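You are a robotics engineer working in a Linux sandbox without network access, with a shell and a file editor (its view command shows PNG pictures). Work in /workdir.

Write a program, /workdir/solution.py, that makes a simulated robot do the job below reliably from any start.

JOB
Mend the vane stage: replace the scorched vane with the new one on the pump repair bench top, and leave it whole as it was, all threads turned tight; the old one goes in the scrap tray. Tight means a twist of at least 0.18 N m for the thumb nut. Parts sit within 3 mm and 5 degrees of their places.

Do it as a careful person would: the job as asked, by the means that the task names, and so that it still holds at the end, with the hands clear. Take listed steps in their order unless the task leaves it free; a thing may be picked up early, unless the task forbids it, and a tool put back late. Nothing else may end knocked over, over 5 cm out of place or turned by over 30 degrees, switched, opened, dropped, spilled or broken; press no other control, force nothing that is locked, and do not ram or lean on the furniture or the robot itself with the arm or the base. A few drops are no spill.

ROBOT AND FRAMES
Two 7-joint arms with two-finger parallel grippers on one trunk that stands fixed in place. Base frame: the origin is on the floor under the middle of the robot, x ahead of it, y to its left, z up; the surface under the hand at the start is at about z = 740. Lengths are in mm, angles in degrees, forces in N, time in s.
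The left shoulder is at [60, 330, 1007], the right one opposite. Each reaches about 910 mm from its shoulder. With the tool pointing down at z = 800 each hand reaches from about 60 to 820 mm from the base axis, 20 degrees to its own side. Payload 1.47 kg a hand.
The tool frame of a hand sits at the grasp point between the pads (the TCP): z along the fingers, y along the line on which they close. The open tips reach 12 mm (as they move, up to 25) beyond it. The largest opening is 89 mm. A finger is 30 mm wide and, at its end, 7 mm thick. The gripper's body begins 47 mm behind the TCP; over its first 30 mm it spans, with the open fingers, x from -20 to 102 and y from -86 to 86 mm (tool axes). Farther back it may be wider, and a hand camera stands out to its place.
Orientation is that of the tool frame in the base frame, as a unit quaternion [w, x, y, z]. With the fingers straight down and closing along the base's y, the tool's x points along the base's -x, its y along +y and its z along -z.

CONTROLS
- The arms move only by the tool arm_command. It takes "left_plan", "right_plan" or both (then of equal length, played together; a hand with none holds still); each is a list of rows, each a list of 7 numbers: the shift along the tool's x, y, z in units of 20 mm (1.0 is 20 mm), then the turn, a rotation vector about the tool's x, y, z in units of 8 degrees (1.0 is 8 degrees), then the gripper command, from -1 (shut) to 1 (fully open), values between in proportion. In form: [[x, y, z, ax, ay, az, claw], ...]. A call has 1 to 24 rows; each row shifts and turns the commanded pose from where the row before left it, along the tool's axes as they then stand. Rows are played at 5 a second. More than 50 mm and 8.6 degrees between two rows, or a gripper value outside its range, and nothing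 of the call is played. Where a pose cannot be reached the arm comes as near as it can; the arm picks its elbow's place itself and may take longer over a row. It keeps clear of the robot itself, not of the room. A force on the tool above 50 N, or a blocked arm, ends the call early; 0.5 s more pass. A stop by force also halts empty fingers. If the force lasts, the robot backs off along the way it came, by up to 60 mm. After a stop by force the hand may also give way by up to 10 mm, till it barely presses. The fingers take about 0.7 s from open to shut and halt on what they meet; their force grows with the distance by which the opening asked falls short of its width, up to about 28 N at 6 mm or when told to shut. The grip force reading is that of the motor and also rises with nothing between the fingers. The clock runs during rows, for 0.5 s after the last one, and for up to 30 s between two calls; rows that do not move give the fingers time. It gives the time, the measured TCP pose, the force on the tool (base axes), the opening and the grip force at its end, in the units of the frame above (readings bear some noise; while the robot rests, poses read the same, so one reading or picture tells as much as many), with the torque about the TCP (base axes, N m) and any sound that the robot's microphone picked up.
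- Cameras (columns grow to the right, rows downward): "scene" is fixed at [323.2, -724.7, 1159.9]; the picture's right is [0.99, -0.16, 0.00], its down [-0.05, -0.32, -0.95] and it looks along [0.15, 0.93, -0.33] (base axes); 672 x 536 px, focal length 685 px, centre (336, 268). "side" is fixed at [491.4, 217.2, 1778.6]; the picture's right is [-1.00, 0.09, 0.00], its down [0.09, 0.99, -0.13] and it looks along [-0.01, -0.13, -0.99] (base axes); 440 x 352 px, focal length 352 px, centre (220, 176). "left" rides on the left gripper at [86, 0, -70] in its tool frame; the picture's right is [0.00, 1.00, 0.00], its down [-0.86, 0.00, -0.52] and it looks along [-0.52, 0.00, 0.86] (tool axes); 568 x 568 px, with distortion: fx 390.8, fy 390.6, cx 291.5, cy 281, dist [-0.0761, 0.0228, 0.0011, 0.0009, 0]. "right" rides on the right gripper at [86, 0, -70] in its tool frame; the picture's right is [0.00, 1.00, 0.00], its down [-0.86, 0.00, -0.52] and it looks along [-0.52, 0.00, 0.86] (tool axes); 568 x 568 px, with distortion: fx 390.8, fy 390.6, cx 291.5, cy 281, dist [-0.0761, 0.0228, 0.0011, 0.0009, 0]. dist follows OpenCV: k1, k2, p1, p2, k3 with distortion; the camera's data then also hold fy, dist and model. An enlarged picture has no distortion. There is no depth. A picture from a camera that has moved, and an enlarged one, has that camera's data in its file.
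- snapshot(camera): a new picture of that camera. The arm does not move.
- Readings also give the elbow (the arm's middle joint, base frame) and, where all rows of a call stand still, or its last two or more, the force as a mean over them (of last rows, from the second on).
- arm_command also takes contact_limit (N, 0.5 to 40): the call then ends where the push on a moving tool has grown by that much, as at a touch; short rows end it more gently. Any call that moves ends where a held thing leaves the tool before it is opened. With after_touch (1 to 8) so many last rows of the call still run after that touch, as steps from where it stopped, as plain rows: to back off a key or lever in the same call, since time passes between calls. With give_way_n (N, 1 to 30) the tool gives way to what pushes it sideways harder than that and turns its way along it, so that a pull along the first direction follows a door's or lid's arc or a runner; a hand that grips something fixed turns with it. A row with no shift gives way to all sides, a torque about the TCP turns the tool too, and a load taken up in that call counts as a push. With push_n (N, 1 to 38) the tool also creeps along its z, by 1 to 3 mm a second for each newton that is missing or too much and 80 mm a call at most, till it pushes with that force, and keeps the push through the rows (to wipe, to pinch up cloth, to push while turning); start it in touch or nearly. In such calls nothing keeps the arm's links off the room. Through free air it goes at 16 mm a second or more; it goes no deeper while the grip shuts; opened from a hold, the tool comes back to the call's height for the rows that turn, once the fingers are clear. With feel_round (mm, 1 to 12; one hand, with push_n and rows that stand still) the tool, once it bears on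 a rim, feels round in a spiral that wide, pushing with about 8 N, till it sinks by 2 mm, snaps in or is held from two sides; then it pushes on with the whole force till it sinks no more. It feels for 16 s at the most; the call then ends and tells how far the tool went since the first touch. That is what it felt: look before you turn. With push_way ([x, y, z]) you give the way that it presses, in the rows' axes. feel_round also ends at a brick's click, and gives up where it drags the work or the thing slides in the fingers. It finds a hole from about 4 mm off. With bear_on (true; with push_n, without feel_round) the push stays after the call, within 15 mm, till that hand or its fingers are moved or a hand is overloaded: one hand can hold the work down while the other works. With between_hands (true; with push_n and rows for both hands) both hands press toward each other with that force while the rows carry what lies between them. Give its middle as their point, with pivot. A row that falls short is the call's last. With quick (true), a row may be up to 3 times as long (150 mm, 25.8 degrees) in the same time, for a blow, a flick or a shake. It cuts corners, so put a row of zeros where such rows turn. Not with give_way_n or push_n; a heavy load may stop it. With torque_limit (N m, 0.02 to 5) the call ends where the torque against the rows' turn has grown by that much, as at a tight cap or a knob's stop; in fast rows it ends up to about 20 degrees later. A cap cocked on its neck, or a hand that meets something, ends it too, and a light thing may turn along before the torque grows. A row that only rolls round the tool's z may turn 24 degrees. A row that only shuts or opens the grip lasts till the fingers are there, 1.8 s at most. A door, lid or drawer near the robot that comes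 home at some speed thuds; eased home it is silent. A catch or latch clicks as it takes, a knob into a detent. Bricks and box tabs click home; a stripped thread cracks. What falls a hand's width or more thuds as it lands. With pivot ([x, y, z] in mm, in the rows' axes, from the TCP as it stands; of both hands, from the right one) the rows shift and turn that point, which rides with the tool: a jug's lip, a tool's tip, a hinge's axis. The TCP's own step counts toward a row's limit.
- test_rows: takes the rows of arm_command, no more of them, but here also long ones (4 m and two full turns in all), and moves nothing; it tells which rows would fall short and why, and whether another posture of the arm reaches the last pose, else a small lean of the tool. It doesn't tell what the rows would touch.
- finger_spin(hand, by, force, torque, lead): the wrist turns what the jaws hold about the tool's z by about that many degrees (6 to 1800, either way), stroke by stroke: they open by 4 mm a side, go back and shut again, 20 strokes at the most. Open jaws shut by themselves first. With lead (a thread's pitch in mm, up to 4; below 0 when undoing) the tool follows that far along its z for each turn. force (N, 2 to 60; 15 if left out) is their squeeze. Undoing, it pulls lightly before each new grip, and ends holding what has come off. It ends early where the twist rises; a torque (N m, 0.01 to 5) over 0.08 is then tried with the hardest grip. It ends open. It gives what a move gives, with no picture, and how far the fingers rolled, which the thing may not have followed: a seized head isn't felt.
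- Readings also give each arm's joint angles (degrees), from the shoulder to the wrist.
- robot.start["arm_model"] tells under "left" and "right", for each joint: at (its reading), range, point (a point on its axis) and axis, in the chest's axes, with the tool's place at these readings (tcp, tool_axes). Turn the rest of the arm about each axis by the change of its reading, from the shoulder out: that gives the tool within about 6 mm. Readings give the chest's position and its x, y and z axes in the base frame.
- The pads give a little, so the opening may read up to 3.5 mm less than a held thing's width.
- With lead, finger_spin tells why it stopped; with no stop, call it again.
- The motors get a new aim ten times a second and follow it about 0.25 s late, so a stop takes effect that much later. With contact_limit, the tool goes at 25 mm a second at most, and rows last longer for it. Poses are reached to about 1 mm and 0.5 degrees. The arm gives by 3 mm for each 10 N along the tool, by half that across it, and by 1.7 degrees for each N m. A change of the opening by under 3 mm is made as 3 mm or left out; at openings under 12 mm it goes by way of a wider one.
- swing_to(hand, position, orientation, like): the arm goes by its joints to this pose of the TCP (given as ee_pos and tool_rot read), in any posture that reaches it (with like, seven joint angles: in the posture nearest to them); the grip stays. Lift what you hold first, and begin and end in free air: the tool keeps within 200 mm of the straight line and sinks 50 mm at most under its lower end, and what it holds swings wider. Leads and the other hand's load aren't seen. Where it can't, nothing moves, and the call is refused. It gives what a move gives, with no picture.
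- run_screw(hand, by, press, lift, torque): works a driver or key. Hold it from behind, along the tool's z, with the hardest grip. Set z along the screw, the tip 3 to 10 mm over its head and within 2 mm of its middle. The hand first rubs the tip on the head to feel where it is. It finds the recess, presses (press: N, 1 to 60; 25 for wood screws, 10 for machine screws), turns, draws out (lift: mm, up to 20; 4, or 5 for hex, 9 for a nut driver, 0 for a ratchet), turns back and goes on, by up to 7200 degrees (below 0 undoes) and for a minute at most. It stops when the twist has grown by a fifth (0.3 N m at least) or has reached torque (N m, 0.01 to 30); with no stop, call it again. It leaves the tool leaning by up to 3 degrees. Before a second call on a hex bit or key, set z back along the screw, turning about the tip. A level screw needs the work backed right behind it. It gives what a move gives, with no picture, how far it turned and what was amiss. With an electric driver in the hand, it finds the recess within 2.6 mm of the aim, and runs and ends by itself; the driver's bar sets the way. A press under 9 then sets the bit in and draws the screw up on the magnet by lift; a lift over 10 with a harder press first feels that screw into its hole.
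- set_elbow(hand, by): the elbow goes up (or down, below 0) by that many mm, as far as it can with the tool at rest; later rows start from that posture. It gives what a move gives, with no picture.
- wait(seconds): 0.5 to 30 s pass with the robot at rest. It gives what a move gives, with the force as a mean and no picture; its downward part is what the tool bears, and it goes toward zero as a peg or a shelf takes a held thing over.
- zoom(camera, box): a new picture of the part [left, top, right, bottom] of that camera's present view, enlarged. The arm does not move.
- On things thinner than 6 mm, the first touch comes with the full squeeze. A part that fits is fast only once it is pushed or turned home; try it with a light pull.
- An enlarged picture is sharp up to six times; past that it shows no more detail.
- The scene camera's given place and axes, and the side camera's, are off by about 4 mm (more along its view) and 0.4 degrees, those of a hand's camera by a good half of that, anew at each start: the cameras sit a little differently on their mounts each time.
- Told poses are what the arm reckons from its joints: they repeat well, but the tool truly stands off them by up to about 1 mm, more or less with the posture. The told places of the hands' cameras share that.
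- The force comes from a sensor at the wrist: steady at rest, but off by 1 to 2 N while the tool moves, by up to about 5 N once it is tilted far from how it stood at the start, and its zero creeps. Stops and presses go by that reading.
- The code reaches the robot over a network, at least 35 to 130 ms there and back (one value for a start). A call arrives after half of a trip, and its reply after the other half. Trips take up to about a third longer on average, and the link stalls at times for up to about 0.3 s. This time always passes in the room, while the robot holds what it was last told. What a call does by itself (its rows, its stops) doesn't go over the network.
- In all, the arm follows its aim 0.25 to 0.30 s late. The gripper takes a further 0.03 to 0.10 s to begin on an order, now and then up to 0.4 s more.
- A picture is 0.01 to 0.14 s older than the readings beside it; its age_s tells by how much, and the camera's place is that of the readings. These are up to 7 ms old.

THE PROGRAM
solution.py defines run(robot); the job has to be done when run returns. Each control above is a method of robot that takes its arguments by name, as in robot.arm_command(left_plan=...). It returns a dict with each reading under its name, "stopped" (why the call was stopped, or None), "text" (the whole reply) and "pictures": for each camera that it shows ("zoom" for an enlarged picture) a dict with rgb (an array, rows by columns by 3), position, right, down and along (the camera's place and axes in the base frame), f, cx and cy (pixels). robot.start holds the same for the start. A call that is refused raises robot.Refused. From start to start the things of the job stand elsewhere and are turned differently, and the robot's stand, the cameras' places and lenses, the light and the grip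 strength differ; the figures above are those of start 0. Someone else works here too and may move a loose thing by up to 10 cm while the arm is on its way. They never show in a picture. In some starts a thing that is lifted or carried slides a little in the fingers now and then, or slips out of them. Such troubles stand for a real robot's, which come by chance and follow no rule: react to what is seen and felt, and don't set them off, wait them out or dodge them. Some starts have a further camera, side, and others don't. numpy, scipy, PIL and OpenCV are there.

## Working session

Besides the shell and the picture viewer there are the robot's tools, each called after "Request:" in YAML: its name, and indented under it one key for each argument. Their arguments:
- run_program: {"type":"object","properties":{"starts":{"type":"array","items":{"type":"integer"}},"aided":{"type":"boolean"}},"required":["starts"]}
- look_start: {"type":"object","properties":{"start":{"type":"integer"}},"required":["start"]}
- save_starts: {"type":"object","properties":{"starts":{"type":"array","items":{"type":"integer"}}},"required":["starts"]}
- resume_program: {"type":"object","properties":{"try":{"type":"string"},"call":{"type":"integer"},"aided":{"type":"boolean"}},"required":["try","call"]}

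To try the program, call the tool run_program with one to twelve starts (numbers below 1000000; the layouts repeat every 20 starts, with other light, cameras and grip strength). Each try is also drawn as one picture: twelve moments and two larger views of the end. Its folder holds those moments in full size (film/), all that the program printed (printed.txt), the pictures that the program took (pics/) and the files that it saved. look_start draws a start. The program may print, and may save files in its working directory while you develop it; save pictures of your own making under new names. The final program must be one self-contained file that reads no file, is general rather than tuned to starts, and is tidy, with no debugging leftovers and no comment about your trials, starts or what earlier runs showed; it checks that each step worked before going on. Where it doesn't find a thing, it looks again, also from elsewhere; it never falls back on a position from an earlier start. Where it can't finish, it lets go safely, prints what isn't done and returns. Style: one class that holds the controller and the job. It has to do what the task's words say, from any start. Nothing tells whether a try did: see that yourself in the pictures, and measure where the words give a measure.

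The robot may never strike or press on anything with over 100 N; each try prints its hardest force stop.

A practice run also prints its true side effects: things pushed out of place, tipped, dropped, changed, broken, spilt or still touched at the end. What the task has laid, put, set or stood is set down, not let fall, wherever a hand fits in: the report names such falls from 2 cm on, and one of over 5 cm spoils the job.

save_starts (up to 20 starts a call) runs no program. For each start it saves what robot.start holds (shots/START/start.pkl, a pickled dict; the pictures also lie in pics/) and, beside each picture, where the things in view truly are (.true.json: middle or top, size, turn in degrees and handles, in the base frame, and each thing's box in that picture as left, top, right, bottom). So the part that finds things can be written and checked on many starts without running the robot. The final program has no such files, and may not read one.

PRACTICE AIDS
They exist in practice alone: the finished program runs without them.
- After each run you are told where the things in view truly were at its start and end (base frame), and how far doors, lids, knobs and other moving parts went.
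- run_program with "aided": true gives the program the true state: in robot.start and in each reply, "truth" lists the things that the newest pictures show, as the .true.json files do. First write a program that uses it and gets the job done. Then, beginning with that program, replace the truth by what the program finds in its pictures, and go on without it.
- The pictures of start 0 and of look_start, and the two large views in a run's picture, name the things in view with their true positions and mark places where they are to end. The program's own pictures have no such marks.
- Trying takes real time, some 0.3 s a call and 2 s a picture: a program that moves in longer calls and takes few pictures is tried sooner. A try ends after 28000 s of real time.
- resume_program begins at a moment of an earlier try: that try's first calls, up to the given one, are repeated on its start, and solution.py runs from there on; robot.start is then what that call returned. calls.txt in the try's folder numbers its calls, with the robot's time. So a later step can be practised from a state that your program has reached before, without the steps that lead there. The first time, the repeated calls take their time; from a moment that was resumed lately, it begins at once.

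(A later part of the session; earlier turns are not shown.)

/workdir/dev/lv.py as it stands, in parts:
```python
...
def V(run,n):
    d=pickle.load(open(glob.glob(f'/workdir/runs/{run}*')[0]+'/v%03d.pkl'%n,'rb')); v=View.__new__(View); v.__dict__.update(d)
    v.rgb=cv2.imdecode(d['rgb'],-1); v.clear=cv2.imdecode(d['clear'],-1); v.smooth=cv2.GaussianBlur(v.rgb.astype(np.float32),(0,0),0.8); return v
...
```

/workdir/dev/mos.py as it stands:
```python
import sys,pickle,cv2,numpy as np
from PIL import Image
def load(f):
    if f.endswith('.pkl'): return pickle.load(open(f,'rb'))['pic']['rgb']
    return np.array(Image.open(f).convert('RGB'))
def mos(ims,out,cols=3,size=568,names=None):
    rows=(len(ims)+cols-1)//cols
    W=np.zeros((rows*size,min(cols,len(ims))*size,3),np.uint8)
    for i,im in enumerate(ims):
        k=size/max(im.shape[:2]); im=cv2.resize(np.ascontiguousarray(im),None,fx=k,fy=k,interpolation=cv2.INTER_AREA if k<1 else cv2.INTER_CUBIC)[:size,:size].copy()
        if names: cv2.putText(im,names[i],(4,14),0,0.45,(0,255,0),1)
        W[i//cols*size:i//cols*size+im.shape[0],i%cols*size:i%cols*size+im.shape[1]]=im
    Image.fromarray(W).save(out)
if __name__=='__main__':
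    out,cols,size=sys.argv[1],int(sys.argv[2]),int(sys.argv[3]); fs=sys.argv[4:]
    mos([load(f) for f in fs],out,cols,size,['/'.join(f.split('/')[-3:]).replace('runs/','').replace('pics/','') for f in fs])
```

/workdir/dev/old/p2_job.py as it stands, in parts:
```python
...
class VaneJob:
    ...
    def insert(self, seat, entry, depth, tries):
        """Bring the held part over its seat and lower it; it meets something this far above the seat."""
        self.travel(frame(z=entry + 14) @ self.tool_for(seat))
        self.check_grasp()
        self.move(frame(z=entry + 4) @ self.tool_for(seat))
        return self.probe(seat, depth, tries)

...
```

```bash
cd /workdir; sed -n 900,1301p dev/p2_job.py
```

```text
        self.move(frame(*24 * upward) @ tool)
        self.rise(40)
        self.play(self.rows_round(180 * side))
        self.feel_to(frame(z=-60) @ self.aim[self.hand], force=3)
        self.grip(24)
        self.move(self.aim[self.hand] @ frame(z=-50))
        part.pose = frame(*apply(tool, (0, 0, 48))[:2], self.bench, yaw_of(part.pose))
        return True

    def recover(self, part, move=False):
        """Find a part that has gone astray and, unless it stands well on the bench and may stay, set it so."""
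        hand = self.hand
        self.seek(part)
        tool = self.handiest(part, part.pose) @ part.hold
        ready = (not move and part.pose[2, 2] > 0.999 and abs(part.pose[2, 3] - self.bench) < 2
                 and self.within_reach(part.pose, hand)
                 and self.room(apply(tool, gripper(part.opening)), part).min() > 3)
        with suppress(Lost):
            if not (ready or part.pose[2, 2] < -0.98 and self.turn_over(part)) and self.pick_up(part):
                self.park(hand)
        self.use(hand)

    def probe(self, seat, tries, force=6):
        """Lower the held part on to its seat, at one offset after the other till it gets there."""
        start = self.tool()[2, 3] - self.tool_for(seat)[2, 3]
        for x, y in tries:
            tool = self.tool_for(seat @ frame(x, y))
            self.settle(frame(z=start) @ tool)
            height = self.feel_to(frame(z=-3) @ tool, force) - 3
            if height < 2.5:
                return True
            start = min(start, height + 2)
            self.rise(2)
        return False

    def onto_studs(self, seat):
        """Bring the held part down over the studs. If it does not go on, it is set aside again."""
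        entry = frame(z=self.bench + STUD_TOP - seat[2, 3]) @ seat
        if self.travel(frame(z=14) @ self.tool_for(entry)):
            self.check_grasp()
            self.move(frame(z=5) @ self.tool_for(entry))
            if self.probe(seat, [(0, 0), (1.3, 0), (-1.3, 0), (0, 1.3), (0, -1.3), (2.6, 0), (-2.6, 0)]):
                return True
        if self.lift():
            self.park()
        return False

    def seat_of(self, part):
        """A part's place on the stage, turned the way that suits the wrist."""
        options = [self.stage @ part.seat @ frame(yaw=yaw) for yaw in range(0, 360, part.period)]
        return min(options, key=lambda seat: abs(self.wind(self.tool_for(seat) if self.held is part else seat)))

    # The thumb nuts

    def nut_pose(self, part, rise, wind):
        """The pose of a nut on its stud, turned so that the wrist that holds it is wound this far."""
        seat = self.stage @ part.seat
        return frame(*seat[:2, 3], seat[2, 3] + rise, self.bearing(seat) + wind)

    def nut_rise(self, part):
        """Look how far a nut on its stud stands above the cover. None if it is not there."""
        seat = self.nut_pose(part, 0, np.clip(self.wind(self.aim[self.hand]), -STROKE / 2, STROKE / 2))
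        self.hover(part, seat)
        view = self.look(apply(seat, (0, 0, 15)), 28)
        fits = [fit([view], part.edges, frame(z=rise) @ seat, (0.3, 0.3, 2, 0, 0, 0)) for rise in (0, 3, 6)]
        pose, _, score = max(fits, key=lambda result: result[2])
        if score > 0.5 and view.share(part.colour, apply(pose, part.face)) > 0.2:
            part.pose = pose
            return pose[2, 3] - seat[2, 3]
        return None

    def regrip(self, part, rise, wind):
        """Let a nut on its stud go and roll the wrist. Gives the rows that take it again."""
        tool = self.nut_pose(part, rise, wind) @ part.hold
        rows = self.rows_grip(part.opening) + self.rows_round(wind - self.wind(self.aim[self.hand]))
        self.play(rows + self.rows_to(tool))
        return (self.rows_true() if self.miss() > 0.65 else []) + self.rows_grip(0)

    def stroke(self, part, rise, angle, **limits):
        """Turn a nut on its stud with a new grip, following the thread. Tells whether it went all the way."""
        rows = self.regrip(part, rise, -angle / 2)
        turned = self.play(rows + self.rows_round(angle, PITCH * angle / 360), **limits)
        if abs(self.reading("grip_width") - part.grips[0].width) > 4:
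            raise Lost
        return turned

    def unscrew(self, part, rise):
        """Turn a nut off its stud and lift it. Tells whether it came off."""
        if not self.reach_for(part, self.nut_pose(part, rise, -STROKE / 2) @ part.hold):
            return False
        for height in np.arange(min(rise, THREAD), THREAD + 0.4, PITCH * STROKE / 360):
            self.stroke(part, height, STROKE)
        return self.close_on(part, self.nut_pose(part, THREAD, STROKE / 2), part.grips[0]) and self.lift(force=6)

    def flip(self, part):
        """Turn a nut on the bench over: tip it on to its rim, take it anew, and tip it on."""
        def tool(pitch, height, yaw):
            middle = frame(*part.pose[:2, 3], self.bench + height, yaw)
            return middle @ DOWN @ nudge([0, 0, 0, 0, pitch, 0]) @ frame(10, 0, -22)

        def merit(yaw):
            return sum(min(self.room(apply(pose, gripper(part.opening)), part).min(), 20) - self.strain(pose)
                       for pose in (tool(60, 7, yaw), tool(-22, 13, yaw)))

        def tip(first, last, height):
            self.play([row for pitch in np.linspace(first, last, 12) for row in self.rows_to(tool(pitch, height, way))])

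        way = max(range(0, 360, 15), key=merit)
        self.grip(part.opening)
        if not self.feel_in(tool(60, 7, way), 30, 2):
            return
        self.grip(0)
        tip(60, -22, 20)
        self.feel_to(tool(-22, 10, way), force=3)
        self.grip(32)
        tip(-22, 60, 14.5)
        self.settle(tool(60, 13, way))
        self.grip(0)
        tip(60, -15, 20)
        self.feel_to(tool(-15, 5, way), force=3)
        self.grip(part.opening)
        self.rise(50)

    def take_back(self, part):
        """Lift a held nut that finds no thread off its stud: it is upside down, and is turned over."""
        if self.lift(force=6):
            self.park()
            if self.parked(part):
                self.flip(part)

    def onto_thread(self, part):
        """Lower the held nut on to its stud. Tells whether it has come to rest on the thread."""
        turn = yaw_of(self.tool() @ self.grasp) - yaw_of(self.tool())
        start = self.nut_pose(part, THREAD, np.clip(self.wind(self.tool()), -STROKE / 2, STROKE / 2) + turn)
        if not self.onto_studs(start):
            return False
        if between(start, self.tool() @ self.grasp)[2, 3] < -1.8:
            self.take_back(part)
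            return False
        part.pose, self.held = start, None
        return True

    def run_down(self, part, rise):
        """Turn a nut down its stud till the twist rises."""
        for height in np.arange(rise, -2.5, -PITCH * STROKE / 360):
            if not self.stroke(part, max(height, 0.3), -STROKE, torque_limit=0.1) and height < 1.5:
                return True
        return False

    def twist(self):
        return float(self.reading("wrist_torque")[2])

    def tighten(self, part):
        """Turn a seated nut on in small steps till the twist is high enough."""
        best = 0.0
        for _ in range(3):
            rows = self.regrip(part, 0, 40)
            zero = self.twist()
            self.play(rows)
            twists = []
            while len(twists) < 20 and best < TIGHT:
                self.play(self.rows_round(-4))
                twists.append(self.twist() - zero)
                best = max(best, float(np.median(([0, 0] + twists)[-3:])))
            if best > 0.8 * TIGHT:
                return True
        return False

    # The vanes

    def slot_in(self, view, guesses):
        """The open stage in a picture, with x from the slot to the sound vane; or None."""
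        pose, _, score = max((fit([view], OPEN_EDGES, guess, (1, 1, 0, 0, 0, 1)) for guess in guesses),
                             key=lambda result: result[2])
        return pose if score > 0.5 else None

    def find_slot(self, part):
        """Look at the open stage, and choose the hold on a vane that suits this arm. Gives the vane's seat."""
        middle, slot = apply(self.stage, (0, 0, 80)), None
        for height, turn in ((150, 0), (150, 180), (190, 90)):
            if slot is None:
                self.travel(frame(z=height - 46) @ self.seat_of(self.ring) @ frame(yaw=turn) @ DOWN)
                self.grip(64)
                slot = self.slot_in(self.look(middle, 68), (self.stage, self.stage @ frame(yaw=180)))
        if slot is None:
            raise Unfinished("the rotor was not found")
        part.hold = min(VANE_HOLDS, key=lambda hold: self.strain(slot @ part.seat @ hold))
        self.hover(part, slot @ part.seat)
        closer = self.slot_in(self.look(middle, 68), [slot])
        return (slot if closer is None else closer) @ part.seat

    def vane_at(self, part, seat):
        """Hover over the slot. Gives the pose of a vane that stands in it or just before it, else None."""
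        self.hover(part, seat)
        view = self.look(apply(seat, (0, 0, 25)), 30)
        fits = [fit([view], part.edges, seat @ frame(x), (2, 1, 0, 0, 0, 4)) for x in (0, -4, -8, -12)]
        pose, _, score = max(fits, key=lambda result: result[2])
        return pose if score > 0.6 and view.share(part.colour, apply(pose, part.face)) > 0.6 else None

    def out_of_slot(self, part, pose, seat):
        """Take a vane that stands in or before its slot, where the fingers pass between the rotor and the stud."""
        return self.take(part, pose, frame(between(pose, seat)[0, 3]) @ part.hold)

    def into_slot(self, seat):
        """Lower the held vane into its slot. If it does not go in, it is set aside again."""
        tries = [(0, 0), (0, 0.9), (0, -0.9), (-1, 0), (-2, 0), (-1, 1.8), (-1, -1.8)]
        if self.travel(frame(z=36) @ self.tool_for(seat)) and self.probe(seat, tries, force=3):
            self.release(seat)
        elif self.lift():
            self.park()

    def pose_in_tray(self):
        """The pose of the tool that sets the held vane down in the middle of the tray."""
        def cost(tool):
            turn = wrap(yaw_of(tool) - yaw_of(self.aim[self.hand]))
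            return self.strain(tool) + 0.03 * abs(turn) - self.room(apply(tool, gripper(20)), self.held).min()

        down, middle = self.way_down(), apply(self.grasp, self.held.middle)
        height = self.bench + 4 + (np.vstack([self.load(), gripper(self.width)]) @ down).max()
        tools = [hanging(down, yaw) for yaw in range(0, 360, 15)]
        return min((frame(*(self.tray[:3, 3] - apply(tool, middle))[:2], height) @ tool for tool in tools), key=cost)

    def scrap(self):
        """Set the held vane down in the tray, once that is seen to be still under the hand."""
        inside = box_corners(range(-52, 53, 4), range(-36, 37, 4), (4,))
        for _ in range(4):
            tray, tool = self.tray, self.pose_in_tray()
            if not self.travel(frame(z=LOOSE + 7) @ tool):
                continue
            view = self.look()
            view.hide(apply(self.tool(), self.load()))
            if view.share("yellow", apply(tray, inside)) < 0.8:
                self.find_tray(view)
            if gap(tray, self.tray) < 10 and self.travel(frame(z=LOOSE + 7) @ tool):
                self.feel_to(frame(z=-30) @ tool, force=3)
                return self.release(self.tool() @ self.grasp)
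        self.park()

    def scrapped(self):
        """Whether something as dark and as large as the scorched vane is seen in the tray."""
        if gap(self.old.pose, self.tray) > 120:
            return False
        self.travel(frame(z=60) @ self.aim[self.hand])
        self.grip(89)
        self.travel(frame(*self.tray[:2, 3], self.bench + 190, yaw_of(self.aim[self.hand])) @ DOWN)
        self.find_tray(self.look())
        image, seen = self.look(apply(self.tray, (0, 0, 10)), 85).plan(self.tray @ frame(z=20), 56, 1)
        return (colours(image)["dark"] & seen)[:, 15:-15].sum() > 70

    # The steps of the job

    def undo(self, part):
        """Turn a nut off its stud and lay it aside."""
        self.use_for(self.stage @ part.seat, "right")
        for _ in range(TRIES):
            with suppress(Lost):
                rise = self.nut_rise(part)
                if rise is None:
                    self.recover(part)
                elif self.unscrew(part, rise):
                    self.park()
            if self.parked(part):
                return
        raise Unfinished("a thumb nut does not come off")

    def take_off(self, part):
        """Lift a part off the studs and lay it aside."""
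        self.use_for(self.stage, "right")
        for _ in range(TRIES):
            if self.parked(part):
                return
            with suppress(Lost):
                if self.fetch(part):
                    self.check_grasp()
                    self.park()
        raise Unfinished(f"the {part.name} does not come off")

    def take_out_vane(self):
        part = self.old
        self.use("left")
        part.pose = seat = self.find_slot(part)
        for _ in range(TRIES):
            with suppress(Lost):
                pose = self.vane_at(part, seat)
                if pose is not None:
                    part.pose = pose
                    taken = self.out_of_slot(part, pose, seat)
                else:
                    self.seek(part)
                    taken = not self.scrapped() and self.pick_up(part)
                if taken:
                    self.scrap()
            if self.scrapped():
                return
        raise Unfinished("the scorched vane is not in the scrap tray")

    def put_in_vane(self):
        part = self.new
        self.use("right")
        seat = self.find_slot(part)
        for _ in range(TRIES):
            pose = self.vane_at(part, seat)
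            with suppress(Lost):
                if pose is None:
                    if self.fetch(part):
                        self.into_slot(seat)
                    continue
                part.pose, off = pose, step_of(between(seat, pose))
                if np.linalg.norm(off[:3]) < 1.3 and abs(off[5]) < 3:
                    return
                if self.out_of_slot(part, pose, seat):
                    self.park()
        raise Unfinished("the new vane is not in its slot")

    def put_on(self, part):
        """Bring a part from the bench down over the studs."""
        for _ in range(TRIES):
            self.use_for(self.stage, "right")
            with suppress(Lost):
                if self.fetch(part) and self.onto_studs(self.seat_of(part)):
                    self.release(self.seat_of(part))
            seat = self.seat_of(part)
            pose = self.seen_at(part, seat, (1, 1, 1, 1, 1, 1))
            if pose is not None:
                part.pose = pose
                off = step_of(between(seat, pose))
                if np.linalg.norm(off[:3]) < 2.5 and np.linalg.norm(off[3:5]) < 3:
                    return
            if part is self.ring:       # it may have upset the new vane
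                self.take_off(part)
                self.put_in_vane()
        raise Unfinished(f"the {part.name} is not in its place")

    def screw_on(self, part):
        """Put a nut on its stud, run it down and tighten it."""
        self.use_for(self.stage @ part.seat, "right")
        rise = None
        for _ in range(TRIES):
            tight = False
            with suppress(Lost):
                if rise is None:
                    ready, rise = self.fetch(part) and self.onto_thread(part), THREAD
                else:
                    ready = self.reach_for(part, self.nut_pose(part, rise, STROKE / 2) @ part.hold)
                if ready and self.run_down(part, rise):
                    tight = self.tighten(part)
                elif ready and self.close_on(part, self.nut_pose(part, 0, -STROKE / 2), part.grips[0]):
                    self.take_back(part)
            self.grip(part.opening)
            rise = self.nut_rise(part)
            if tight and rise is not None and rise < 1:
                return
        raise Unfinished("a thumb nut is not tight")

    def get_ready(self):
        self.find_stage()
        self.use("left")
        self.survey()
        self.find_tray(self.first_views["left"])
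        self.stages["right"] = self.stage
        self.use("right")
        self.survey()
        self.find_new_vane()

    def let_go(self):
        """Set down whatever is held, and draw the hand back."""
        with suppress(Lost, Unfinished, self.robot.Refused):
            if self.held:
                self.park()
        with suppress(Lost, self.robot.Refused):
            if self.held:
                self.feel_to(at_height(self.aim[self.hand], self.bench), force=4)
                self.release(self.tool() @ self.grasp)
        with suppress(self.robot.Refused):
            self.grip(max(self.reading("grip_width"), 45))
            self.rest()

    def mend(self):
        steps = [("find the things on the bench", self.get_ready, ()),
                 ("undo the first thumb nut", self.undo, self.nuts[:1]),
                 ("undo the second thumb nut", self.undo, self.nuts[1:]),
                 ("take the end cover off", self.take_off, [self.cover]),
                 ("take the stator ring off", self.take_off, [self.ring]),
                 ("scrap the scorched vane", self.take_out_vane, ()),
                 ("put the new vane in", self.put_in_vane, ()),
                 ("put the stator ring on", self.put_on, [self.ring]),
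                 ("put the end cover on", self.put_on, [self.cover]),
                 ("tighten the first thumb nut", self.screw_on, self.nuts[:1]),
                 ("tighten the second thumb nut", self.screw_on, self.nuts[1:])]
        for index, (_, step, parts) in enumerate(steps):
            try:
                step(*parts)
            except (Unfinished, self.robot.Refused) as reason:
                self.let_go()
                print(f"Stopped: {reason}. Not done: {', '.join(name for name, _, _ in steps[index:])}.")
                return
        self.rest()
        print("The vane stage is mended.")


def run(robot):
    VaneJob(robot).mend()
```

```bash
cd /workdir; cat dev/p3_log.py dev/e8.py dev/lv.py dev/mk.sh; ls runs/040_start36; cat runs/040_start36/log.txt | head -40; cat runs/040_start36/printed.txt | tail -30
```

```text
# ---- development logging (not part of the final program)
import functools, pickle, traceback, time as _time
np.set_printoptions(precision=2, suppress=True, linewidth=200)
_J = [None]; _D = [0]; _N = [0]; _T = [None]; _C = [0]
def _s(v):
    if callable(v): return ''
    if isinstance(v, Part): return v.name
    if isinstance(v, Grip): return 'grip%d' % v.width
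    if isinstance(v, View): return 'v%d' % getattr(v, 'n', -1)
    if isinstance(v, np.ndarray) and v.shape == (4, 4):
        t = np.degrees(v[:2, 2])
        return '<%.1f %.1f %.1f y%.1f%s>' % (*v[:3, 3], yaw_of(v), ' t%.1f,%.1f' % tuple(t) if abs(t).max() > .25 else '')
    if isinstance(v, np.ndarray): return str(v) if v.size < 13 else '[%d]' % len(v)
    if isinstance(v, (list, tuple)): return '(' + ','.join(_s(x) for x in v) + ')' if len(v) < 7 else '[%d]' % len(v)
    if isinstance(v, (float, np.floating)): return '%.2f' % v
    return str(v)
def _p(*a): print('%6.1f' % _J[0].state['time_s'], ' ' * _D[0] + ' '.join(str(x) for x in a))
def _wrap(name, enter):
    f = getattr(VaneJob, name)
    @functools.wraps(f)
    def g(self, *a, **k):
        _J[0] = self
        if enter and _D[0] == 0 and name in 'undo screw_on take_off put_on take_out_vane put_in_vane'.split():
            _dump(self, name)
        if enter: _p('>', name, self.hand, *map(_s, a))
        _D[0] += 1
        try: r = f(self, *a, **k)
        except BaseException as e:
            _D[0] -= 1; _p('!', name, type(e).__name__, e); raise
        _D[0] -= 1
        if not enter or r is not None: _p(name, *(map(_s, a) if not enter else ()), '=', _s(r), *(['at', _s(self.tool()), 'F', self.reading('ft_force'), 'w', self.reading('grip_width')] if name in ('feel_to', 'close_on') else ()))
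        return r
    setattr(VaneJob, name, g)
for _n in 'undo screw_on tighten take_off put_on take_out_vane put_in_vane scrap park onto_studs into_slot release recover seek pick_up turn_over draw_out flip take_back'.split():
    if hasattr(VaneJob, _n): _wrap(_n, True)
for _n in 'tray_in part_in pose_in likely_points close_on lift feel_to scrapped seen_at vane_at nut_rise find_slot best_hold run_down'.split():
    if hasattr(VaneJob, _n): _wrap(_n, False)
_travel = VaneJob.travel
def _travel2(self, t):
    r = _travel(self, t)
    if not r: _p('TRAVEL SHORT', _s(t), 'at', _s(self.tool()), 'J', self.reading('joint angles'))
    return r
VaneJob.travel = _travel2
_uw = VaneJob.unwind
def _uw2(self):
    j = self.reading('joint angles'); r = _uw(self)
    if r: _p('UNWIND', j, '->', self.reading('joint angles'), _s(self.tool()))
    return r
VaneJob.unwind = _uw2
_cg = VaneJob.check_grasp
def _cg2(self):
    global VERB
    VERB = 1; _cg(self); VERB = 0
VaneJob.check_grasp = _cg2
_look = VaneJob.look
def _look2(self, *a, **k):
    v = _look(self, *a, **k); _N[0] += 1; v.n = _N[0]
    d = dict(v.__dict__); d.pop('smooth'); d['rgb'] = cv2.imencode('.png', v.rgb)[1]; d['clear'] = cv2.imencode('.png', v.clear)[1]
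    d.update(tool=self.tool(), truth=_T[0], t=self.state['time_s'], hand=self.hand, stage=self.stage, tray=self.tray, holder=self.holder, poses=[p.pose for p in (*self.nuts,self.cover,self.ring,self.old,self.new)], held=self.held and self.held.name, grasp=self.grasp)
    pickle.dump(d, open('v%03d.pkl' % v.n, 'wb'))
    if _T[0] and self.held:
        for t in _T[0]:
            if 'centre' in t and np.linalg.norm(np.array(t['centre']) - self.tool()[:3, 3]) < 45: _p('TRUE', t['name'], np.array(t['centre']) - self.tool()[:3, 3], t['yaw'], t['tilt'], t['foot_top_z'])
    return v
VaneJob.look = _look2
_fit = fit; VERB = 0
def fit(views, edges, pose, spread, *a, **k):
    r = _fit(views, edges, pose, spread, *a, **k)
    if _J[0] and ((a and r[2] > 0.4) or VERB): _p('fit', _s(views), _s(r[0]), 'd', step_of(between(pose, r[0])), 'q%.2f' % r[2], *(['mount', step_of(r[1])] if a else ()))
    return r
class _Robot:
    def __init__(s, r): s._r = r; s.start = r.start; s.Refused = r.Refused
    def __getattr__(s, n):
        f = getattr(s._r, n)
        def g(**k):
            r = f(**k); _C[0] += 1
            if n in ('snapshot', 'zoom'): _T[0] = r.get('truth')
            elif _J[0]:
                h = _J[0].hand
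                ex = [l for l in r['text'].split('\n') if l.strip() and not l.startswith(('left', 'right', 'chest', 'time', 'stop'))]
                F = np.linalg.norm(r[h + '_ft_force'])
                if (r['stopped'] and 'contact_limit' not in k) or ex or F > 9 or 'left the tool' in (r['stopped'] or ''): _p('#', (r['stopped'] or '')[:50], ex or '', 'F', r[h + '_ft_force'], 'w', r[h + '_grip_width'], r[h + '_ee_pos'], 'J', r[h + '_joint angles'])
            return r
        return g
_tw = VaneJob.twist
def _tw2(self):
    v = _tw(self); print('%.2f' % v, end=' '); return v
VaneJob.twist = _tw2
_run = run
def run(robot):
    import builtins, sys
    log = open('log.txt', 'w'); out = sys.stdout; sys.stdout = log; t0 = _time.time()
    try: _run(_Robot(robot))
    except Exception: traceback.print_exc(file=log)
    finally: sys.stdout = out; log.close()
    L = open('log.txt').read().split('\n')
    print('\n'.join(l[:100] for l in L if (' ! ' in l and ' Lost' not in l) or 'Error' in l)[-500:]); print('end t', _J[0].state['time_s'], 'real %.0f' % (_time.time() - t0), 'short', sum('TRAVEL SHORT' in l for l in L), 'unwind', sum('UNWIND' in l for l in L), 'lost', sum(' Lost' in l for l in L), 'seek', sum('> seek' in l for l in L))
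def _parts(j): return (*j.nuts, j.cover, j.ring, j.old, j.new)
def _dump(j, name):
    d = {k: v for k, v in j.__dict__.items() if k in 'aim claw mount pad_offset stages hand tray holder first_tools'.split()}
    d['_views'] = {h: v.__dict__ for h, v in j.first_views.items()}; d['_poses'] = [p.pose for p in _parts(j)]
    pickle.dump(d, open('s%04d_%s.pkl' % (_C[0], name), 'wb'))
def _resume(robot, path):
    import glob
    path = glob.glob('/workdir/runs/' + path + '*')[0]; d = pickle.load(open(path, 'rb'))
    start = robot.start; robot.start = dict(start, pictures={h: dict(rgb=v['rgb'], f=1, cx=0, cy=0, right=(1,0,0), down=(0,1,0), along=(0,0,1), position=(0,0,0)) for h, v in d['_views'].items()})
    job = VaneJob(robot); _J[0] = job; _C[0] = int(path.split('/')[-1][1:5])
    for h, v in d.pop('_views').items(): job.first_views[h].__dict__.update(v)
    for p, q in zip(_parts(job), d.pop('_poses')): p.pose = q
    job.__dict__.update(d)
    return job

import random
_RATE = {'thumb nut': 0.15, 'end cover': 0.35, 'stator ring': 0.45, 'scorched vane': 0.45, 'new vane': 0.45}
_go = VaneJob.go_over; _R = [None]; _LEFT = [3]
def _go2(job, target):
    if _R[0] is None: _R[0] = random.Random(int(sum(job.robot.start['right_ee_pos']) * 10) + _SEED)
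    rng = _R[0]; start = job.aim[job.hand]; far = np.linalg.norm(target[:3, 3] - start[:3, 3])
    if not (job.held and far > 60 and _LEFT[0] and rng.random() < _RATE[job.held.name]): return _go(job, target)
    _LEFT[0] -= 1
    d = rng.uniform(10, min(far, 200)) if rng.random() < 0.6 else rng.uniform(0.75, 1) * min(far, 260); play = job.play; part = job.held
    def cut(rows, **k):
        p = start.copy(); n = len(rows) - 1
        for i, r in enumerate(rows):
            p = p @ nudge(np.r_[r[:3] * 20, r[3:6] * 8])
            if np.linalg.norm(p[:3, 3] - start[:3, 3]) > d: n = max(i - 1, 0); break
        rows = [r.copy() for r in rows[:n + 2]]
        for r in rows[n:]: r[6] = min(2 * (job.width + 14) / 89 - 1, 1)
        job.held = None; job.claw[job.hand] = rows[-1][6]
        play(rows); job.aim[job.hand] = job.tool()
        part.pose, part.lost = job.tool() @ job.grasp, True
        _p('! DROPPED', part.name, 'd%.0f' % d, 'at rel', part.pose[:3, 3] - job.stage[:3, 3])
        raise Lost
    job.play = cut
    try: return _go(job, target)
    finally: del job.play
VaneJob.go_over = _go2
import sys,pickle,glob; sys.path.insert(0,'/workdir/dev')
from final import *
from mos import mos
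from tv import over
np.set_printoptions(precision=2,suppress=True,linewidth=170)
def V(run,n):
    d=pickle.load(open(glob.glob(f'/workdir/runs/{run}*')[0]+'/v%03d.pkl'%n,'rb')); v=View.__new__(View); v.__dict__.update(d)
    v.rgb=cv2.imdecode(d['rgb'],-1); v.clear=cv2.imdecode(d['clear'],-1); v.smooth=cv2.GaussianBlur(v.rgb.astype(np.float32),(0,0),0.8); return v
if __name__=='__main__':
    run=sys.argv[1]; ns=[int(a) for a in sys.argv[2:]]
    mos([V(run,n).rgb for n in ns],'/workdir/v.png',min(4,len(ns)),470,['%s v%d'%(run,n) for n in ns])
cd /workdir; cat dev/p1_vision.py dev/p2_job.py > dev/final.py
if [ "$1" = final ]; then cp dev/final.py solution.py; else cat dev/final.py dev/p3_log.py $2 > solution.py; fi
python3 -m py_compile solution.py && echo ok
calls.txt
film
film.png
log.txt
pics
printed.txt
solution.py
v001.pkl
Stopped: the vane stage is not as expected. Not done: find the things on the bench, undo the first thumb nut, undo the second thumb nut, take the end cover off, take the stator ring off, scrap the scorched vane, put the new vane in, put the stator ring on, put the end cover on, tighten the first thumb nut, tighten the second thumb nut.

Traceback (most recent call last):
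  File "solution.py", line 1756, in run
    print('\n'.join(l[:100] for l in L if (' ! ' in l and ' Lost' not in l) or 'Error' in l)[-500:]); print('end t', _J[0].state['time_s'], 'real %.0f' % (_time.time() - t0), 'short', sum('TRAVEL SHORT' in l for l in L), 'unwind', sum('UNWIND' in l for l in L), 'lost', sum(' Lost' in l for l in L), 'seek', sum('> seek' in l for l in L))
                                                                                                                     ^^^^^^^^^^^
AttributeError: 'NoneType' object has no attribute 'state'
```

```bash
cd /workdir; cat dev/p1_vision.py
```

```text
"""Replace the scorched vane of the vane stage.

Lengths are in mm and angles in degrees. Poses are 4 x 4 matrices in the base frame. A part's own
frame lies in the middle of its underside, with x along the line of its holes or its long side.
"""
from contextlib import suppress
from dataclasses import dataclass

import cv2
import numpy as np
from scipy.optimize import least_squares
from scipy.spatial.transform import Rotation

DOWN = np.diag([1.0, -1.0, -1.0, 1.0])


def frame(x=0.0, y=0.0, z=0.0, yaw=0.0):
    """A level pose."""
    return nudge([x, y, z, 0, 0, yaw])


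def nudge(step):
    """The pose for a shift and a rotation vector."""
    pose = np.eye(4)
    pose[:3, :3] = Rotation.from_rotvec(step[3:6], degrees=True).as_matrix()
    pose[:3, 3] = step[:3]
    return pose


def step_of(pose):
    """The shift and the rotation vector of a pose."""
    return np.r_[pose[:3, 3], Rotation.from_matrix(pose[:3, :3]).as_rotvec(degrees=True)]


def between(first, second):
    """The second pose as seen from the first."""
    return np.linalg.inv(first) @ second


def apply(pose, points):
    """Points moved by a pose, or by each of many poses."""
    moved_points = np.asarray(points, float) @ np.swapaxes(pose[..., :3, :3], -1, -2)
    return moved_points + (pose[:3, 3] if pose.ndim == 2 else pose[:, None, :3, 3])


def yaw_of(pose):
    return float(np.degrees(np.arctan2(pose[1, 0], pose[0, 0])))


def wrap(angle, period=360):
    return (angle + period / 2) % period - period / 2


def at_height(pose, z):
    return frame(z=z - pose[2, 3]) @ pose


def gap(first, second):
    """The distance between two poses as seen from above."""
    return float(np.linalg.norm(first[:2, 3] - second[:2, 3]))


def arc(x, y, z, radius, first=0, last=360):
    """Samples of a level edge that is an arc, as rows of point, tangent and the normal of the face it bounds."""
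    count = max(16, int(np.radians(abs(last - first)) * radius / 2))
    angle = np.radians(first + (last - first) * (np.arange(count) + 0.5) / count)
    cos, sin, zero, way = np.cos(angle), np.sin(angle), np.zeros(count), np.sign(last - first)
    return np.column_stack([x + radius * cos, y + radius * sin, z + zero, -way * sin, way * cos, zero,
                            zero, zero, 1 + zero])


def line(start, end, face=(0, 0, 1)):
    """Samples of a straight edge, in the same form. An edge runs anticlockwise round its face."""
    way = np.subtract(end, start, dtype=float)
    length = np.linalg.norm(way)
    count = max(5, int(length))
    points = start + np.outer((np.arange(count) + 0.5) / count, way)
    return np.hstack([points, np.tile(np.r_[way / length, face], (count, 1))])


def moved(pose, edges):
    return np.hstack([apply(pose, edges[:, :3]), edges[:, 3:6] @ pose[:3, :3].T, edges[:, 6:] @ pose[:3, :3].T])


def both_faces(edges, height):
    """The edges of a top face together with those of the underside."""
    return np.vstack([edges, moved(frame(z=height) @ DOWN, edges)])


def both_ends(*edges):
    """Edges together with their copies half a turn on."""
    edges = np.vstack(edges)
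    return np.vstack([edges, moved(frame(yaw=180), edges)])


def box_corners(xs, ys, zs):
    return np.array([(x, y, z) for x in xs for y in ys for z in zs], float)


def finger_length(opening):
    """How far the finger tips reach beyond the TCP."""
    return float(np.interp(opening, [0, 14, 26, 40, 60, 78, 89], [24.4, 25.3, 25, 24.1, 20.9, 16, 12.2]))


def colours(rgb):
    """Masks of the colours that the things of the job have."""
    hue, saturation, value = np.moveaxis(cv2.cvtColor(rgb, cv2.COLOR_RGB2HSV_FULL).astype(float), -1, 0)
    hue = wrap(hue * 360 / 256)
    vivid = (saturation > 90) & (value > 45)
    return {"red": (saturation > 90) & (value > 25) & (hue > -25) & (hue < 13),
            "orange": vivid & (hue >= 13) & (hue < 37),
            "yellow": vivid & (hue >= 33) & (hue < 68),
            "white": (saturation < 70) & (value > 120),
            "dark": (value < 125) & ((saturation < 110) | (value < 40))}


def score_marks(rgb):
    """How strongly each cell of a map shows the thin bright lines that a scorched vane has, from 0 to 1."""
    ground = cv2.morphologyEx(rgb, cv2.MORPH_OPEN, np.ones((3, 3), np.uint8))
    lines = (rgb.astype(np.float32) - ground).min(axis=2) / (ground.max(axis=2) + 25.0)
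    dark = cv2.erode(colours(ground)["dark"].astype(np.uint8), np.ones((3, 3), np.uint8))
    return cv2.GaussianBlur(((lines - 0.08) * 16).clip(0, 3) * dark, (0, 0), 2).clip(0, 1)


class View:
    """A picture with its camera's place, and with the pixels that the fingers hide."""

    def __init__(self, picture, mount, tool, opening):
        self.rgb = np.ascontiguousarray(picture["rgb"], np.uint8)
        self.smooth = cv2.GaussianBlur(self.rgb.astype(np.float32), (0, 0), 0.8)
        self.focal = np.array([picture["f"], picture.get("fy", picture["f"])], float)
        self.centre = np.array([picture["cx"], picture["cy"]], float)
        self.dist = picture.get("dist", (0, 0, 0, 0, 0))
        self.pose = np.eye(4)
        self.pose[:3] = np.column_stack([picture[key] for key in ("right", "down", "along", "position")])
        self.pose = self.pose @ mount
        self.clear = np.zeros(self.rgb.shape[:2], np.uint8)
        self.clear[3:-3, 3:-3] = 255
        half, tip = opening / 2, finger_length(opening)
        for side in (-1, 1):
            for depth, inner, outer, zs in ((16, 0, 11, (tip - 45, tip + 1)), (16, 4, 20, (-47, tip - 32)),
                                            (14, 10, 45, (-55, tip - 52))):
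                corners = box_corners((-depth, depth), (side * (half + inner), side * (half + outer)), zs)
                self.hide(apply(tool, corners))

    def hide(self, corners):
        """Take no notice of what lies within these corners, or behind them."""
        if (apply(np.linalg.inv(self.pose), corners)[:, 2] > 1).all():
            cv2.fillConvexPoly(self.clear, cv2.convexHull(self.project(corners).astype(np.int32)), 0)

    def project(self, points, shift=np.eye(4)):
        """The pixels that show these points, for a camera that is shifted on its mount."""
        local = apply(np.linalg.inv(self.pose @ shift), points)
        x, y = np.moveaxis(np.clip(local[..., :2] / np.maximum(local[..., 2:], 1.0), -4, 4), -1, 0)
        k1, k2, p1, p2, k3 = self.dist
        r2 = np.minimum(x * x + y * y, 1.5)
        scale = 1 + r2 * (k1 + r2 * (k2 + r2 * k3))
        bent = np.stack([x * scale + 2 * p1 * x * y + p2 * (r2 + 2 * x * x),
                         y * scale + 2 * p2 * x * y + p1 * (r2 + 2 * y * y)], -1)
        return self.centre + self.focal * bent

    @staticmethod
    def read(image, pixels):
        pixels = np.asarray(pixels, np.float32)
        return cv2.remap(image, pixels[..., 0], pixels[..., 1], cv2.INTER_LINEAR)

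    def plan(self, middle, half, cell):
        """The plane of a pose as a map (rows along its x), and the mask of what is seen of it."""
        ticks = np.arange(-round(half / cell), round(half / cell) + 1) * cell
        x, y = np.meshgrid(ticks, ticks, indexing="ij")
        pixels = self.project(apply(middle, np.stack([x, y, 0 * x], -1)))
        return self.read(self.rgb, pixels), self.read(self.clear, pixels) == 255

    def share(self, colour, points):
        """The share of these points that shows a colour, of those that are seen and not in a glare."""
        pixels = self.project(points)[None]
        rgb, seen = self.read(self.rgb, pixels), self.read(self.clear, pixels) == 255
        shown = colours(rgb)[colour] & seen
        return float(shown.sum() / max((shown | seen & (rgb.max(axis=-1) < 245)).sum(), 1))

    def faces(self, edges):
        """Which edge samples have one of their two faces turned to the camera."""
        normals = np.stack([edges[:, 6:], np.cross(edges[:, 3:6], edges[:, 6:])])
        return ((self.pose[:3, 3] - edges[:, :3]) * normals).sum(axis=2).max(axis=0) > 0

    def snap(self, edges, reach, shift):
        """For each edge sample in view: its point, the picture's edge near it, and the normal per mm."""
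        points = edges[:, :3]
        pixels = self.project(points, shift)
        along = self.project(points + edges[:, 3:6], shift) - pixels
        along /= np.linalg.norm(along, axis=1, keepdims=True) + 1e-9
        normal = along[:, ::-1] * (1, -1)
        scale = self.focal[0] / np.linalg.norm(points - self.pose[:3, 3], axis=1)
        count = int(np.ceil(2 * reach * scale.max())) + 3
        ticks = np.arange(-count, count + 1) / 2
        strip = pixels[:, None] + ticks[:, None] * normal[:, None]
        profile = sum(self.read(self.smooth, strip + side * along[:, None]) for side in (-1.5, 0, 1.5)) / 3
        slope = np.linalg.norm(np.gradient(profile, axis=1), axis=2) * 2
        slope[self.read(self.clear, strip) < 255] = 0
        peak = (slope[:, 1:-1] >= slope[:, :-2]) & (slope[:, 1:-1] > slope[:, 2:]) & (slope[:, :-2] * slope[:, 2:] > 0)
        worth = np.sqrt(slope[:, 1:-1]) * peak * np.exp(-(ticks[1:-1] / (reach * scale[:, None] + 1)) ** 2)
        best, rows = worth.argmax(axis=1) + 1, np.arange(len(points))
        low, top, high = (slope[rows, best + side] for side in (-1, 0, 1))
        offset = ticks[best] + np.clip((high - low) / (2 * top - low - high + 1e-6), -1, 1) / 4
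        seen = (self.read(self.clear, pixels[None])[0] == 255) & self.faces(edges)
        found = seen & (worth.max(axis=1) > 0) & (top > 4)
        return seen, found, (pixels + offset[:, None] * normal)[found], (normal / scale[:, None])[found]


def fit(views, edges, pose, spread, mount_spread=(0,) * 6, reaches=(3, 2, 1.2, 0.7)):
    """Fit a model's edges to pictures.

    The spreads tell how far the pose and the camera's mount may be off in each of their six ways.
    Gives the pose, the mount's correction, and the share of the edges in view that were met.
    """
    sigma = np.r_[spread, mount_spread].astype(float)
    free = sigma > 0

    def unpack(values):
        step = np.zeros(12)
        step[free] = values * sigma[free]
        return pose @ nudge(step[:6]), nudge(step[6:])

    def misses(values):
        placed, shift = unpack(values)
        return np.concatenate([((view.project(apply(placed, edges[found, :3]), shift) - pixels) * normal).sum(axis=1)
                               for view, (_, found, pixels, normal) in zip(views, matches)])

    def residuals(values):
        miss = misses(values) * 4 / reach
        return np.r_[np.sign(miss) * np.sqrt(np.log1p(miss ** 2)), values]

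    values = np.zeros(free.sum())
    for reach in reaches:
        placed, shift = unpack(values)
        matches = [view.snap(moved(placed, edges), reach, shift) for view in views]
        values = least_squares(residuals, values, max_nfev=12).x
    in_view = max(sum(match[0].sum() for match in matches), 0.4 * len(edges) * len(views))
    return (*unpack(values), float((abs(misses(values)) < 0.4).sum() / in_view))


def edge_field(image):
    """The direction of the edge at each pixel, as the cosine and sine of twice its normal's angle from a column."""
    gx, gy = np.gradient(cv2.GaussianBlur(image.astype(np.float32), (0, 0), 0.7), axis=(0, 1))
    field = np.dstack([(gx * gx - gy * gy).sum(-1), 2 * (gx * gy).sum(-1)])
    return field / ((gx * gx + gy * gy).sum(-1, keepdims=True) + 150)


def search(view, edges, middle, half, yaws, cell=1.0, count=6):
    """The likeliest level poses of a model around a pose, by the directions of the picture's edges."""
    height = np.median(edges[:, 2])
    edges = edges[abs(edges[:, 2] - height) < 2]
    size = int(np.hypot(edges[:, 0], edges[:, 1]).max() / cell) + 2
    image, seen = view.plan(middle @ frame(z=height), half + size * cell, cell)
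    field = edge_field(image)
    field[cv2.erode(seen.astype(np.uint8), np.ones((5, 5), np.uint8)) == 0] = 0
    scores = []
    for yaw in yaws:
        turned = moved(frame(yaw=yaw), edges)
        cells = np.round(turned[:, :2] / cell).astype(int) + size
        tx, ty = turned[:, 3], turned[:, 4]
        kernel = np.zeros((2 * size + 1, 2 * size + 1, 2), np.float32)
        np.add.at(kernel, (cells[:, 0], cells[:, 1]), np.column_stack([ty * ty - tx * tx, -2 * tx * ty]))
        scores.append(cv2.matchTemplate(field, cv2.GaussianBlur(kernel, (0, 0), 0.6), cv2.TM_CCORR))
    best, turn = np.max(scores, axis=0), np.argmax(scores, axis=0)
    poses = []
    for _ in range(count):
        i, j = np.unravel_index(best.argmax(), best.shape)
        x, y = (np.array([i, j]) - (len(best) - 1) / 2) * cell
        poses.append(middle @ frame(x, y, 0, yaws[turn[i, j]]))
        cv2.circle(best, (int(j), int(i)), int(8 / cell), -1e6, -1)
    return poses


class Outline:
    """Rates many poses of a model at once, by the edges and the colour in an enlarged picture."""

    def __init__(self, view, colour, point, cell):
        self.view = view
        self.scale = np.linalg.norm(point - view.pose[:3, 3]) / view.focal[0] / cell
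        image = cv2.resize(view.rgb, None, fx=self.scale, fy=self.scale, interpolation=cv2.INTER_AREA)
        clear = cv2.resize(view.clear, image.shape[1::-1], interpolation=cv2.INTER_AREA) == 255
        off_colour = cv2.distanceTransform((clear & ~colours(image)[colour]).astype(np.uint8), cv2.DIST_L2, 3)
        field = edge_field(image) * (clear * (3 - off_colour).clip(0.2, 1))[..., None]
        self.layers = np.dstack([field, (off_colour - 1).clip(0, 10) / 10 + 0.3 * ~clear]).astype(np.float32)

    def rate(self, edges, poses, blur):
        """The higher, the better the model in each of the poses meets the picture's edges and stays in its colour."""
        local = (np.linalg.inv(self.view.pose) @ poses).astype(np.float32)
        edges = edges.astype(np.float32)
        turn = np.swapaxes(local[:, :3, :3], 1, 2)
        points, tangents = apply(local, edges[:, :3]), edges[:, 3:6] @ turn
        flat = points[..., :2] / points[..., 2:]
        x, y = np.moveaxis(tangents[..., :2] - flat * tangents[..., 2:], -1, 0)
        eye = -(local[:, None, :3, 3] @ local[:, :3, :3])[:, 0]
        shown = np.max([eye @ normal.T - (edges[:, :3] * normal).sum(axis=1)
                        for normal in (edges[:, 6:], np.cross(edges[:, 3:6], edges[:, 6:]))], axis=0) > 0
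        pixels = ((self.view.centre + 0.5 + self.view.focal * flat) * self.scale - 0.5).astype(np.float32)
        layers = cv2.remap(cv2.GaussianBlur(self.layers, (0, 0), blur), pixels, None, cv2.INTER_LINEAR,
                           borderValue=(0, 0, 0.4))
        along = (layers[..., 0] * (x * x - y * y) - layers[..., 1] * 2 * x * y) / (x * x + y * y + 1e-6)
        return (along * shown).sum(axis=1) / shown.sum(axis=1) * np.hypot(1, blur / 1.5) - layers[..., 2].mean(axis=1)


def search_anyhow(views, edges, colour, point, count=6):
    """The likeliest poses of a model that lies anyhow near a point: random ones that are bettered step by step."""
    rng = np.random.default_rng(0)
    middle = (edges[:, :3].max(axis=0) + edges[:, :3].min(axis=0)) / 2
    edges = moved(frame(*-middle), edges[::len(edges) // 70 + 1])
    size = np.linalg.norm(edges[:, :3], axis=1).max()
    cell = 0.3 + size / 70
    outlines = [Outline(view, colour, point, cell) for view in views]

    def shaken(poses, shift, turn):
        poses = poses.copy()
        poses[:, :3, :3] = Rotation.from_rotvec(rng.normal(0, turn, (len(poses), 3))).as_matrix() @ poses[:, :3, :3]
        poses[:, :3, 3] += rng.normal(0, shift, (len(poses), 3))
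        return poses

    def rate(poses, blur):
        return sum(outline.rate(edges, poses, blur) for outline in outlines)

    level = [frame(*point, yaw) @ nudge(np.r_[0, 0, 0, tip]) for yaw in range(0, 360, 6)
             for tip in ((0, 0, 0), (180, 0, 0), (90, 0, 0), (0, 90, 0))]
    poses = np.tile(level, (50, 1, 1))
    poses = np.vstack([shaken(poses, size / 5 + 3, 0), shaken(poses, size / 5 + 3, 0.5)])
    for keep, blur in ((400, 4), (200, 3), (100, 2), (40, 1.2), (20, 0.7)):
        merits = rate(poses, blur)
        order = np.argsort(-merits)[:keep]
        poses, merits = poses[order], merits[order]
        for _ in range(5):
            step = blur * cell * rng.uniform(0.3, 1)
            options = shaken(np.repeat(poses, 4, axis=0), step, 1.5 * step / size).reshape(-1, 4, 4, 4)
            rated = rate(options.reshape(-1, 4, 4), blur).reshape(-1, 4)
            better = rated.max(axis=1) > merits
            poses[better] = options[better, rated.argmax(axis=1)[better]]
            merits = np.maximum(merits, rated.max(axis=1))
    return [pose @ frame(*-middle) for pose in poses[np.argsort(-merits)[:count]]]


STUD = 50.0
OUTLINE = both_ends(arc(0, 0, 0, 38.85, 16, 164), arc(STUD, 0, 0, 11, -115, 115))
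HOLES = both_ends(arc(STUD, 0, 0, 4.6))
NUT_EDGES = np.vstack([arc(0, 0, 14, 13), arc(0, 0, 14, 4.1)])
COVER_EDGES = np.vstack([moved(frame(z=6.9), np.vstack([OUTLINE, HOLES])), arc(0, 0, 24, 11.5)])
RING_EDGES = np.vstack([moved(frame(z=30), np.vstack([OUTLINE, HOLES])), arc(0, 0, 30, 32)])
VANE_EDGES = both_ends(line((8, 3, 28.8), (-8, 3, 28.8)), line((9, -2.4, 28.8), (9, 2.4, 28.8)))
NUT_RIMS = both_faces(arc(0, 0, 14, 13), 14)
COVER_RIMS = np.vstack([both_faces(moved(frame(z=6.9), OUTLINE), 7), arc(0, 0, 24, 11.5)])
RING_RIMS = both_faces(np.vstack([moved(frame(z=30), OUTLINE), arc(0, 0, 30, 32, 360, 0)]), 30)
VANE_RIMS = both_faces(np.vstack([VANE_EDGES, both_ends(line((8.9, 2.9, 1), (8.9, 2.9, 28), (1, 0, 0)))]), 29)
CLOSED_EDGES = np.vstack([both_ends(arc(0, 0, 83, 38.4, 28, 152), moved(frame(STUD, 0, 83), NUT_EDGES)),
                          arc(0, 0, 100, 11.5)])
OPEN_EDGES = np.vstack([arc(6.3, 0, 75, 23.5, 12, 168), arc(6.3, 0, 75, 23.5, 192, 348),
                        line((-15, 3.7, 75), (28, 3.7, 75)), line((-15, -3.7, 75), (28, -3.7, 75)),
                        both_ends(arc(STUD, 0, 95, 2))])
```

```bash
cd /workdir; ls runs/040_start36/pics; cat runs/040_start36/calls.txt | cut -c1-150; python3 - <<'E'
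import sys; sys.path.insert(0,'dev')
from lv import *
from PIL import Image
v=V('040_start36',1); print(v.stage, v.tool)
for t in v.truth: print(t['name'], t.get('centre'))
import glob
ims=[np.array(Image.open(p).convert('RGB')) for p in sorted(glob.glob('runs/040_start36/pics/000*.png'))]
mos(ims+[v.rgb],'v.png',3,470,[str(i) for i in range(len(ims)+1)])
E
```

```text
000_left.json
000_left.png
000_right.json
000_right.png
000_scene.json
000_scene.png
000_side.json
000_side.png
006_zoom.json
006_zoom.png
1 2.0 s arm_command
2 4.8 s arm_command
3 7.8 s arm_command
4 8.8 s wait
5 8.9 s zoom
6 9.8 s arm_command
7 10.8 s arm_command
8 15.0 s arm_command
[[  0.01  -1.     0.   594.97]
 [  1.     0.01   0.    -2.89]
 [  0.     0.     1.   736.51]
 [  0.     0.     0.     1.  ]] [[ -0.53  -0.85  -0.   594.8 ]
 [ -0.85   0.53   0.    -3.3 ]
 [  0.     0.    -1.   926.6 ]
 [  0.     0.     0.     1.  ]]
vane [656.0, -250.0, 758.0]
stator ring [596.0, 0.0, 801.0]
end cover [596.0, 0.0, 828.0]
thumb nut [596.0, 50.0, 830.0]
thumb nut [596.0, -50.0, 830.0]
scrap None
vane stage leaflet [881.0, 15.0, 873.0]
scrap tray [628.0, 274.0, 752.0]
```

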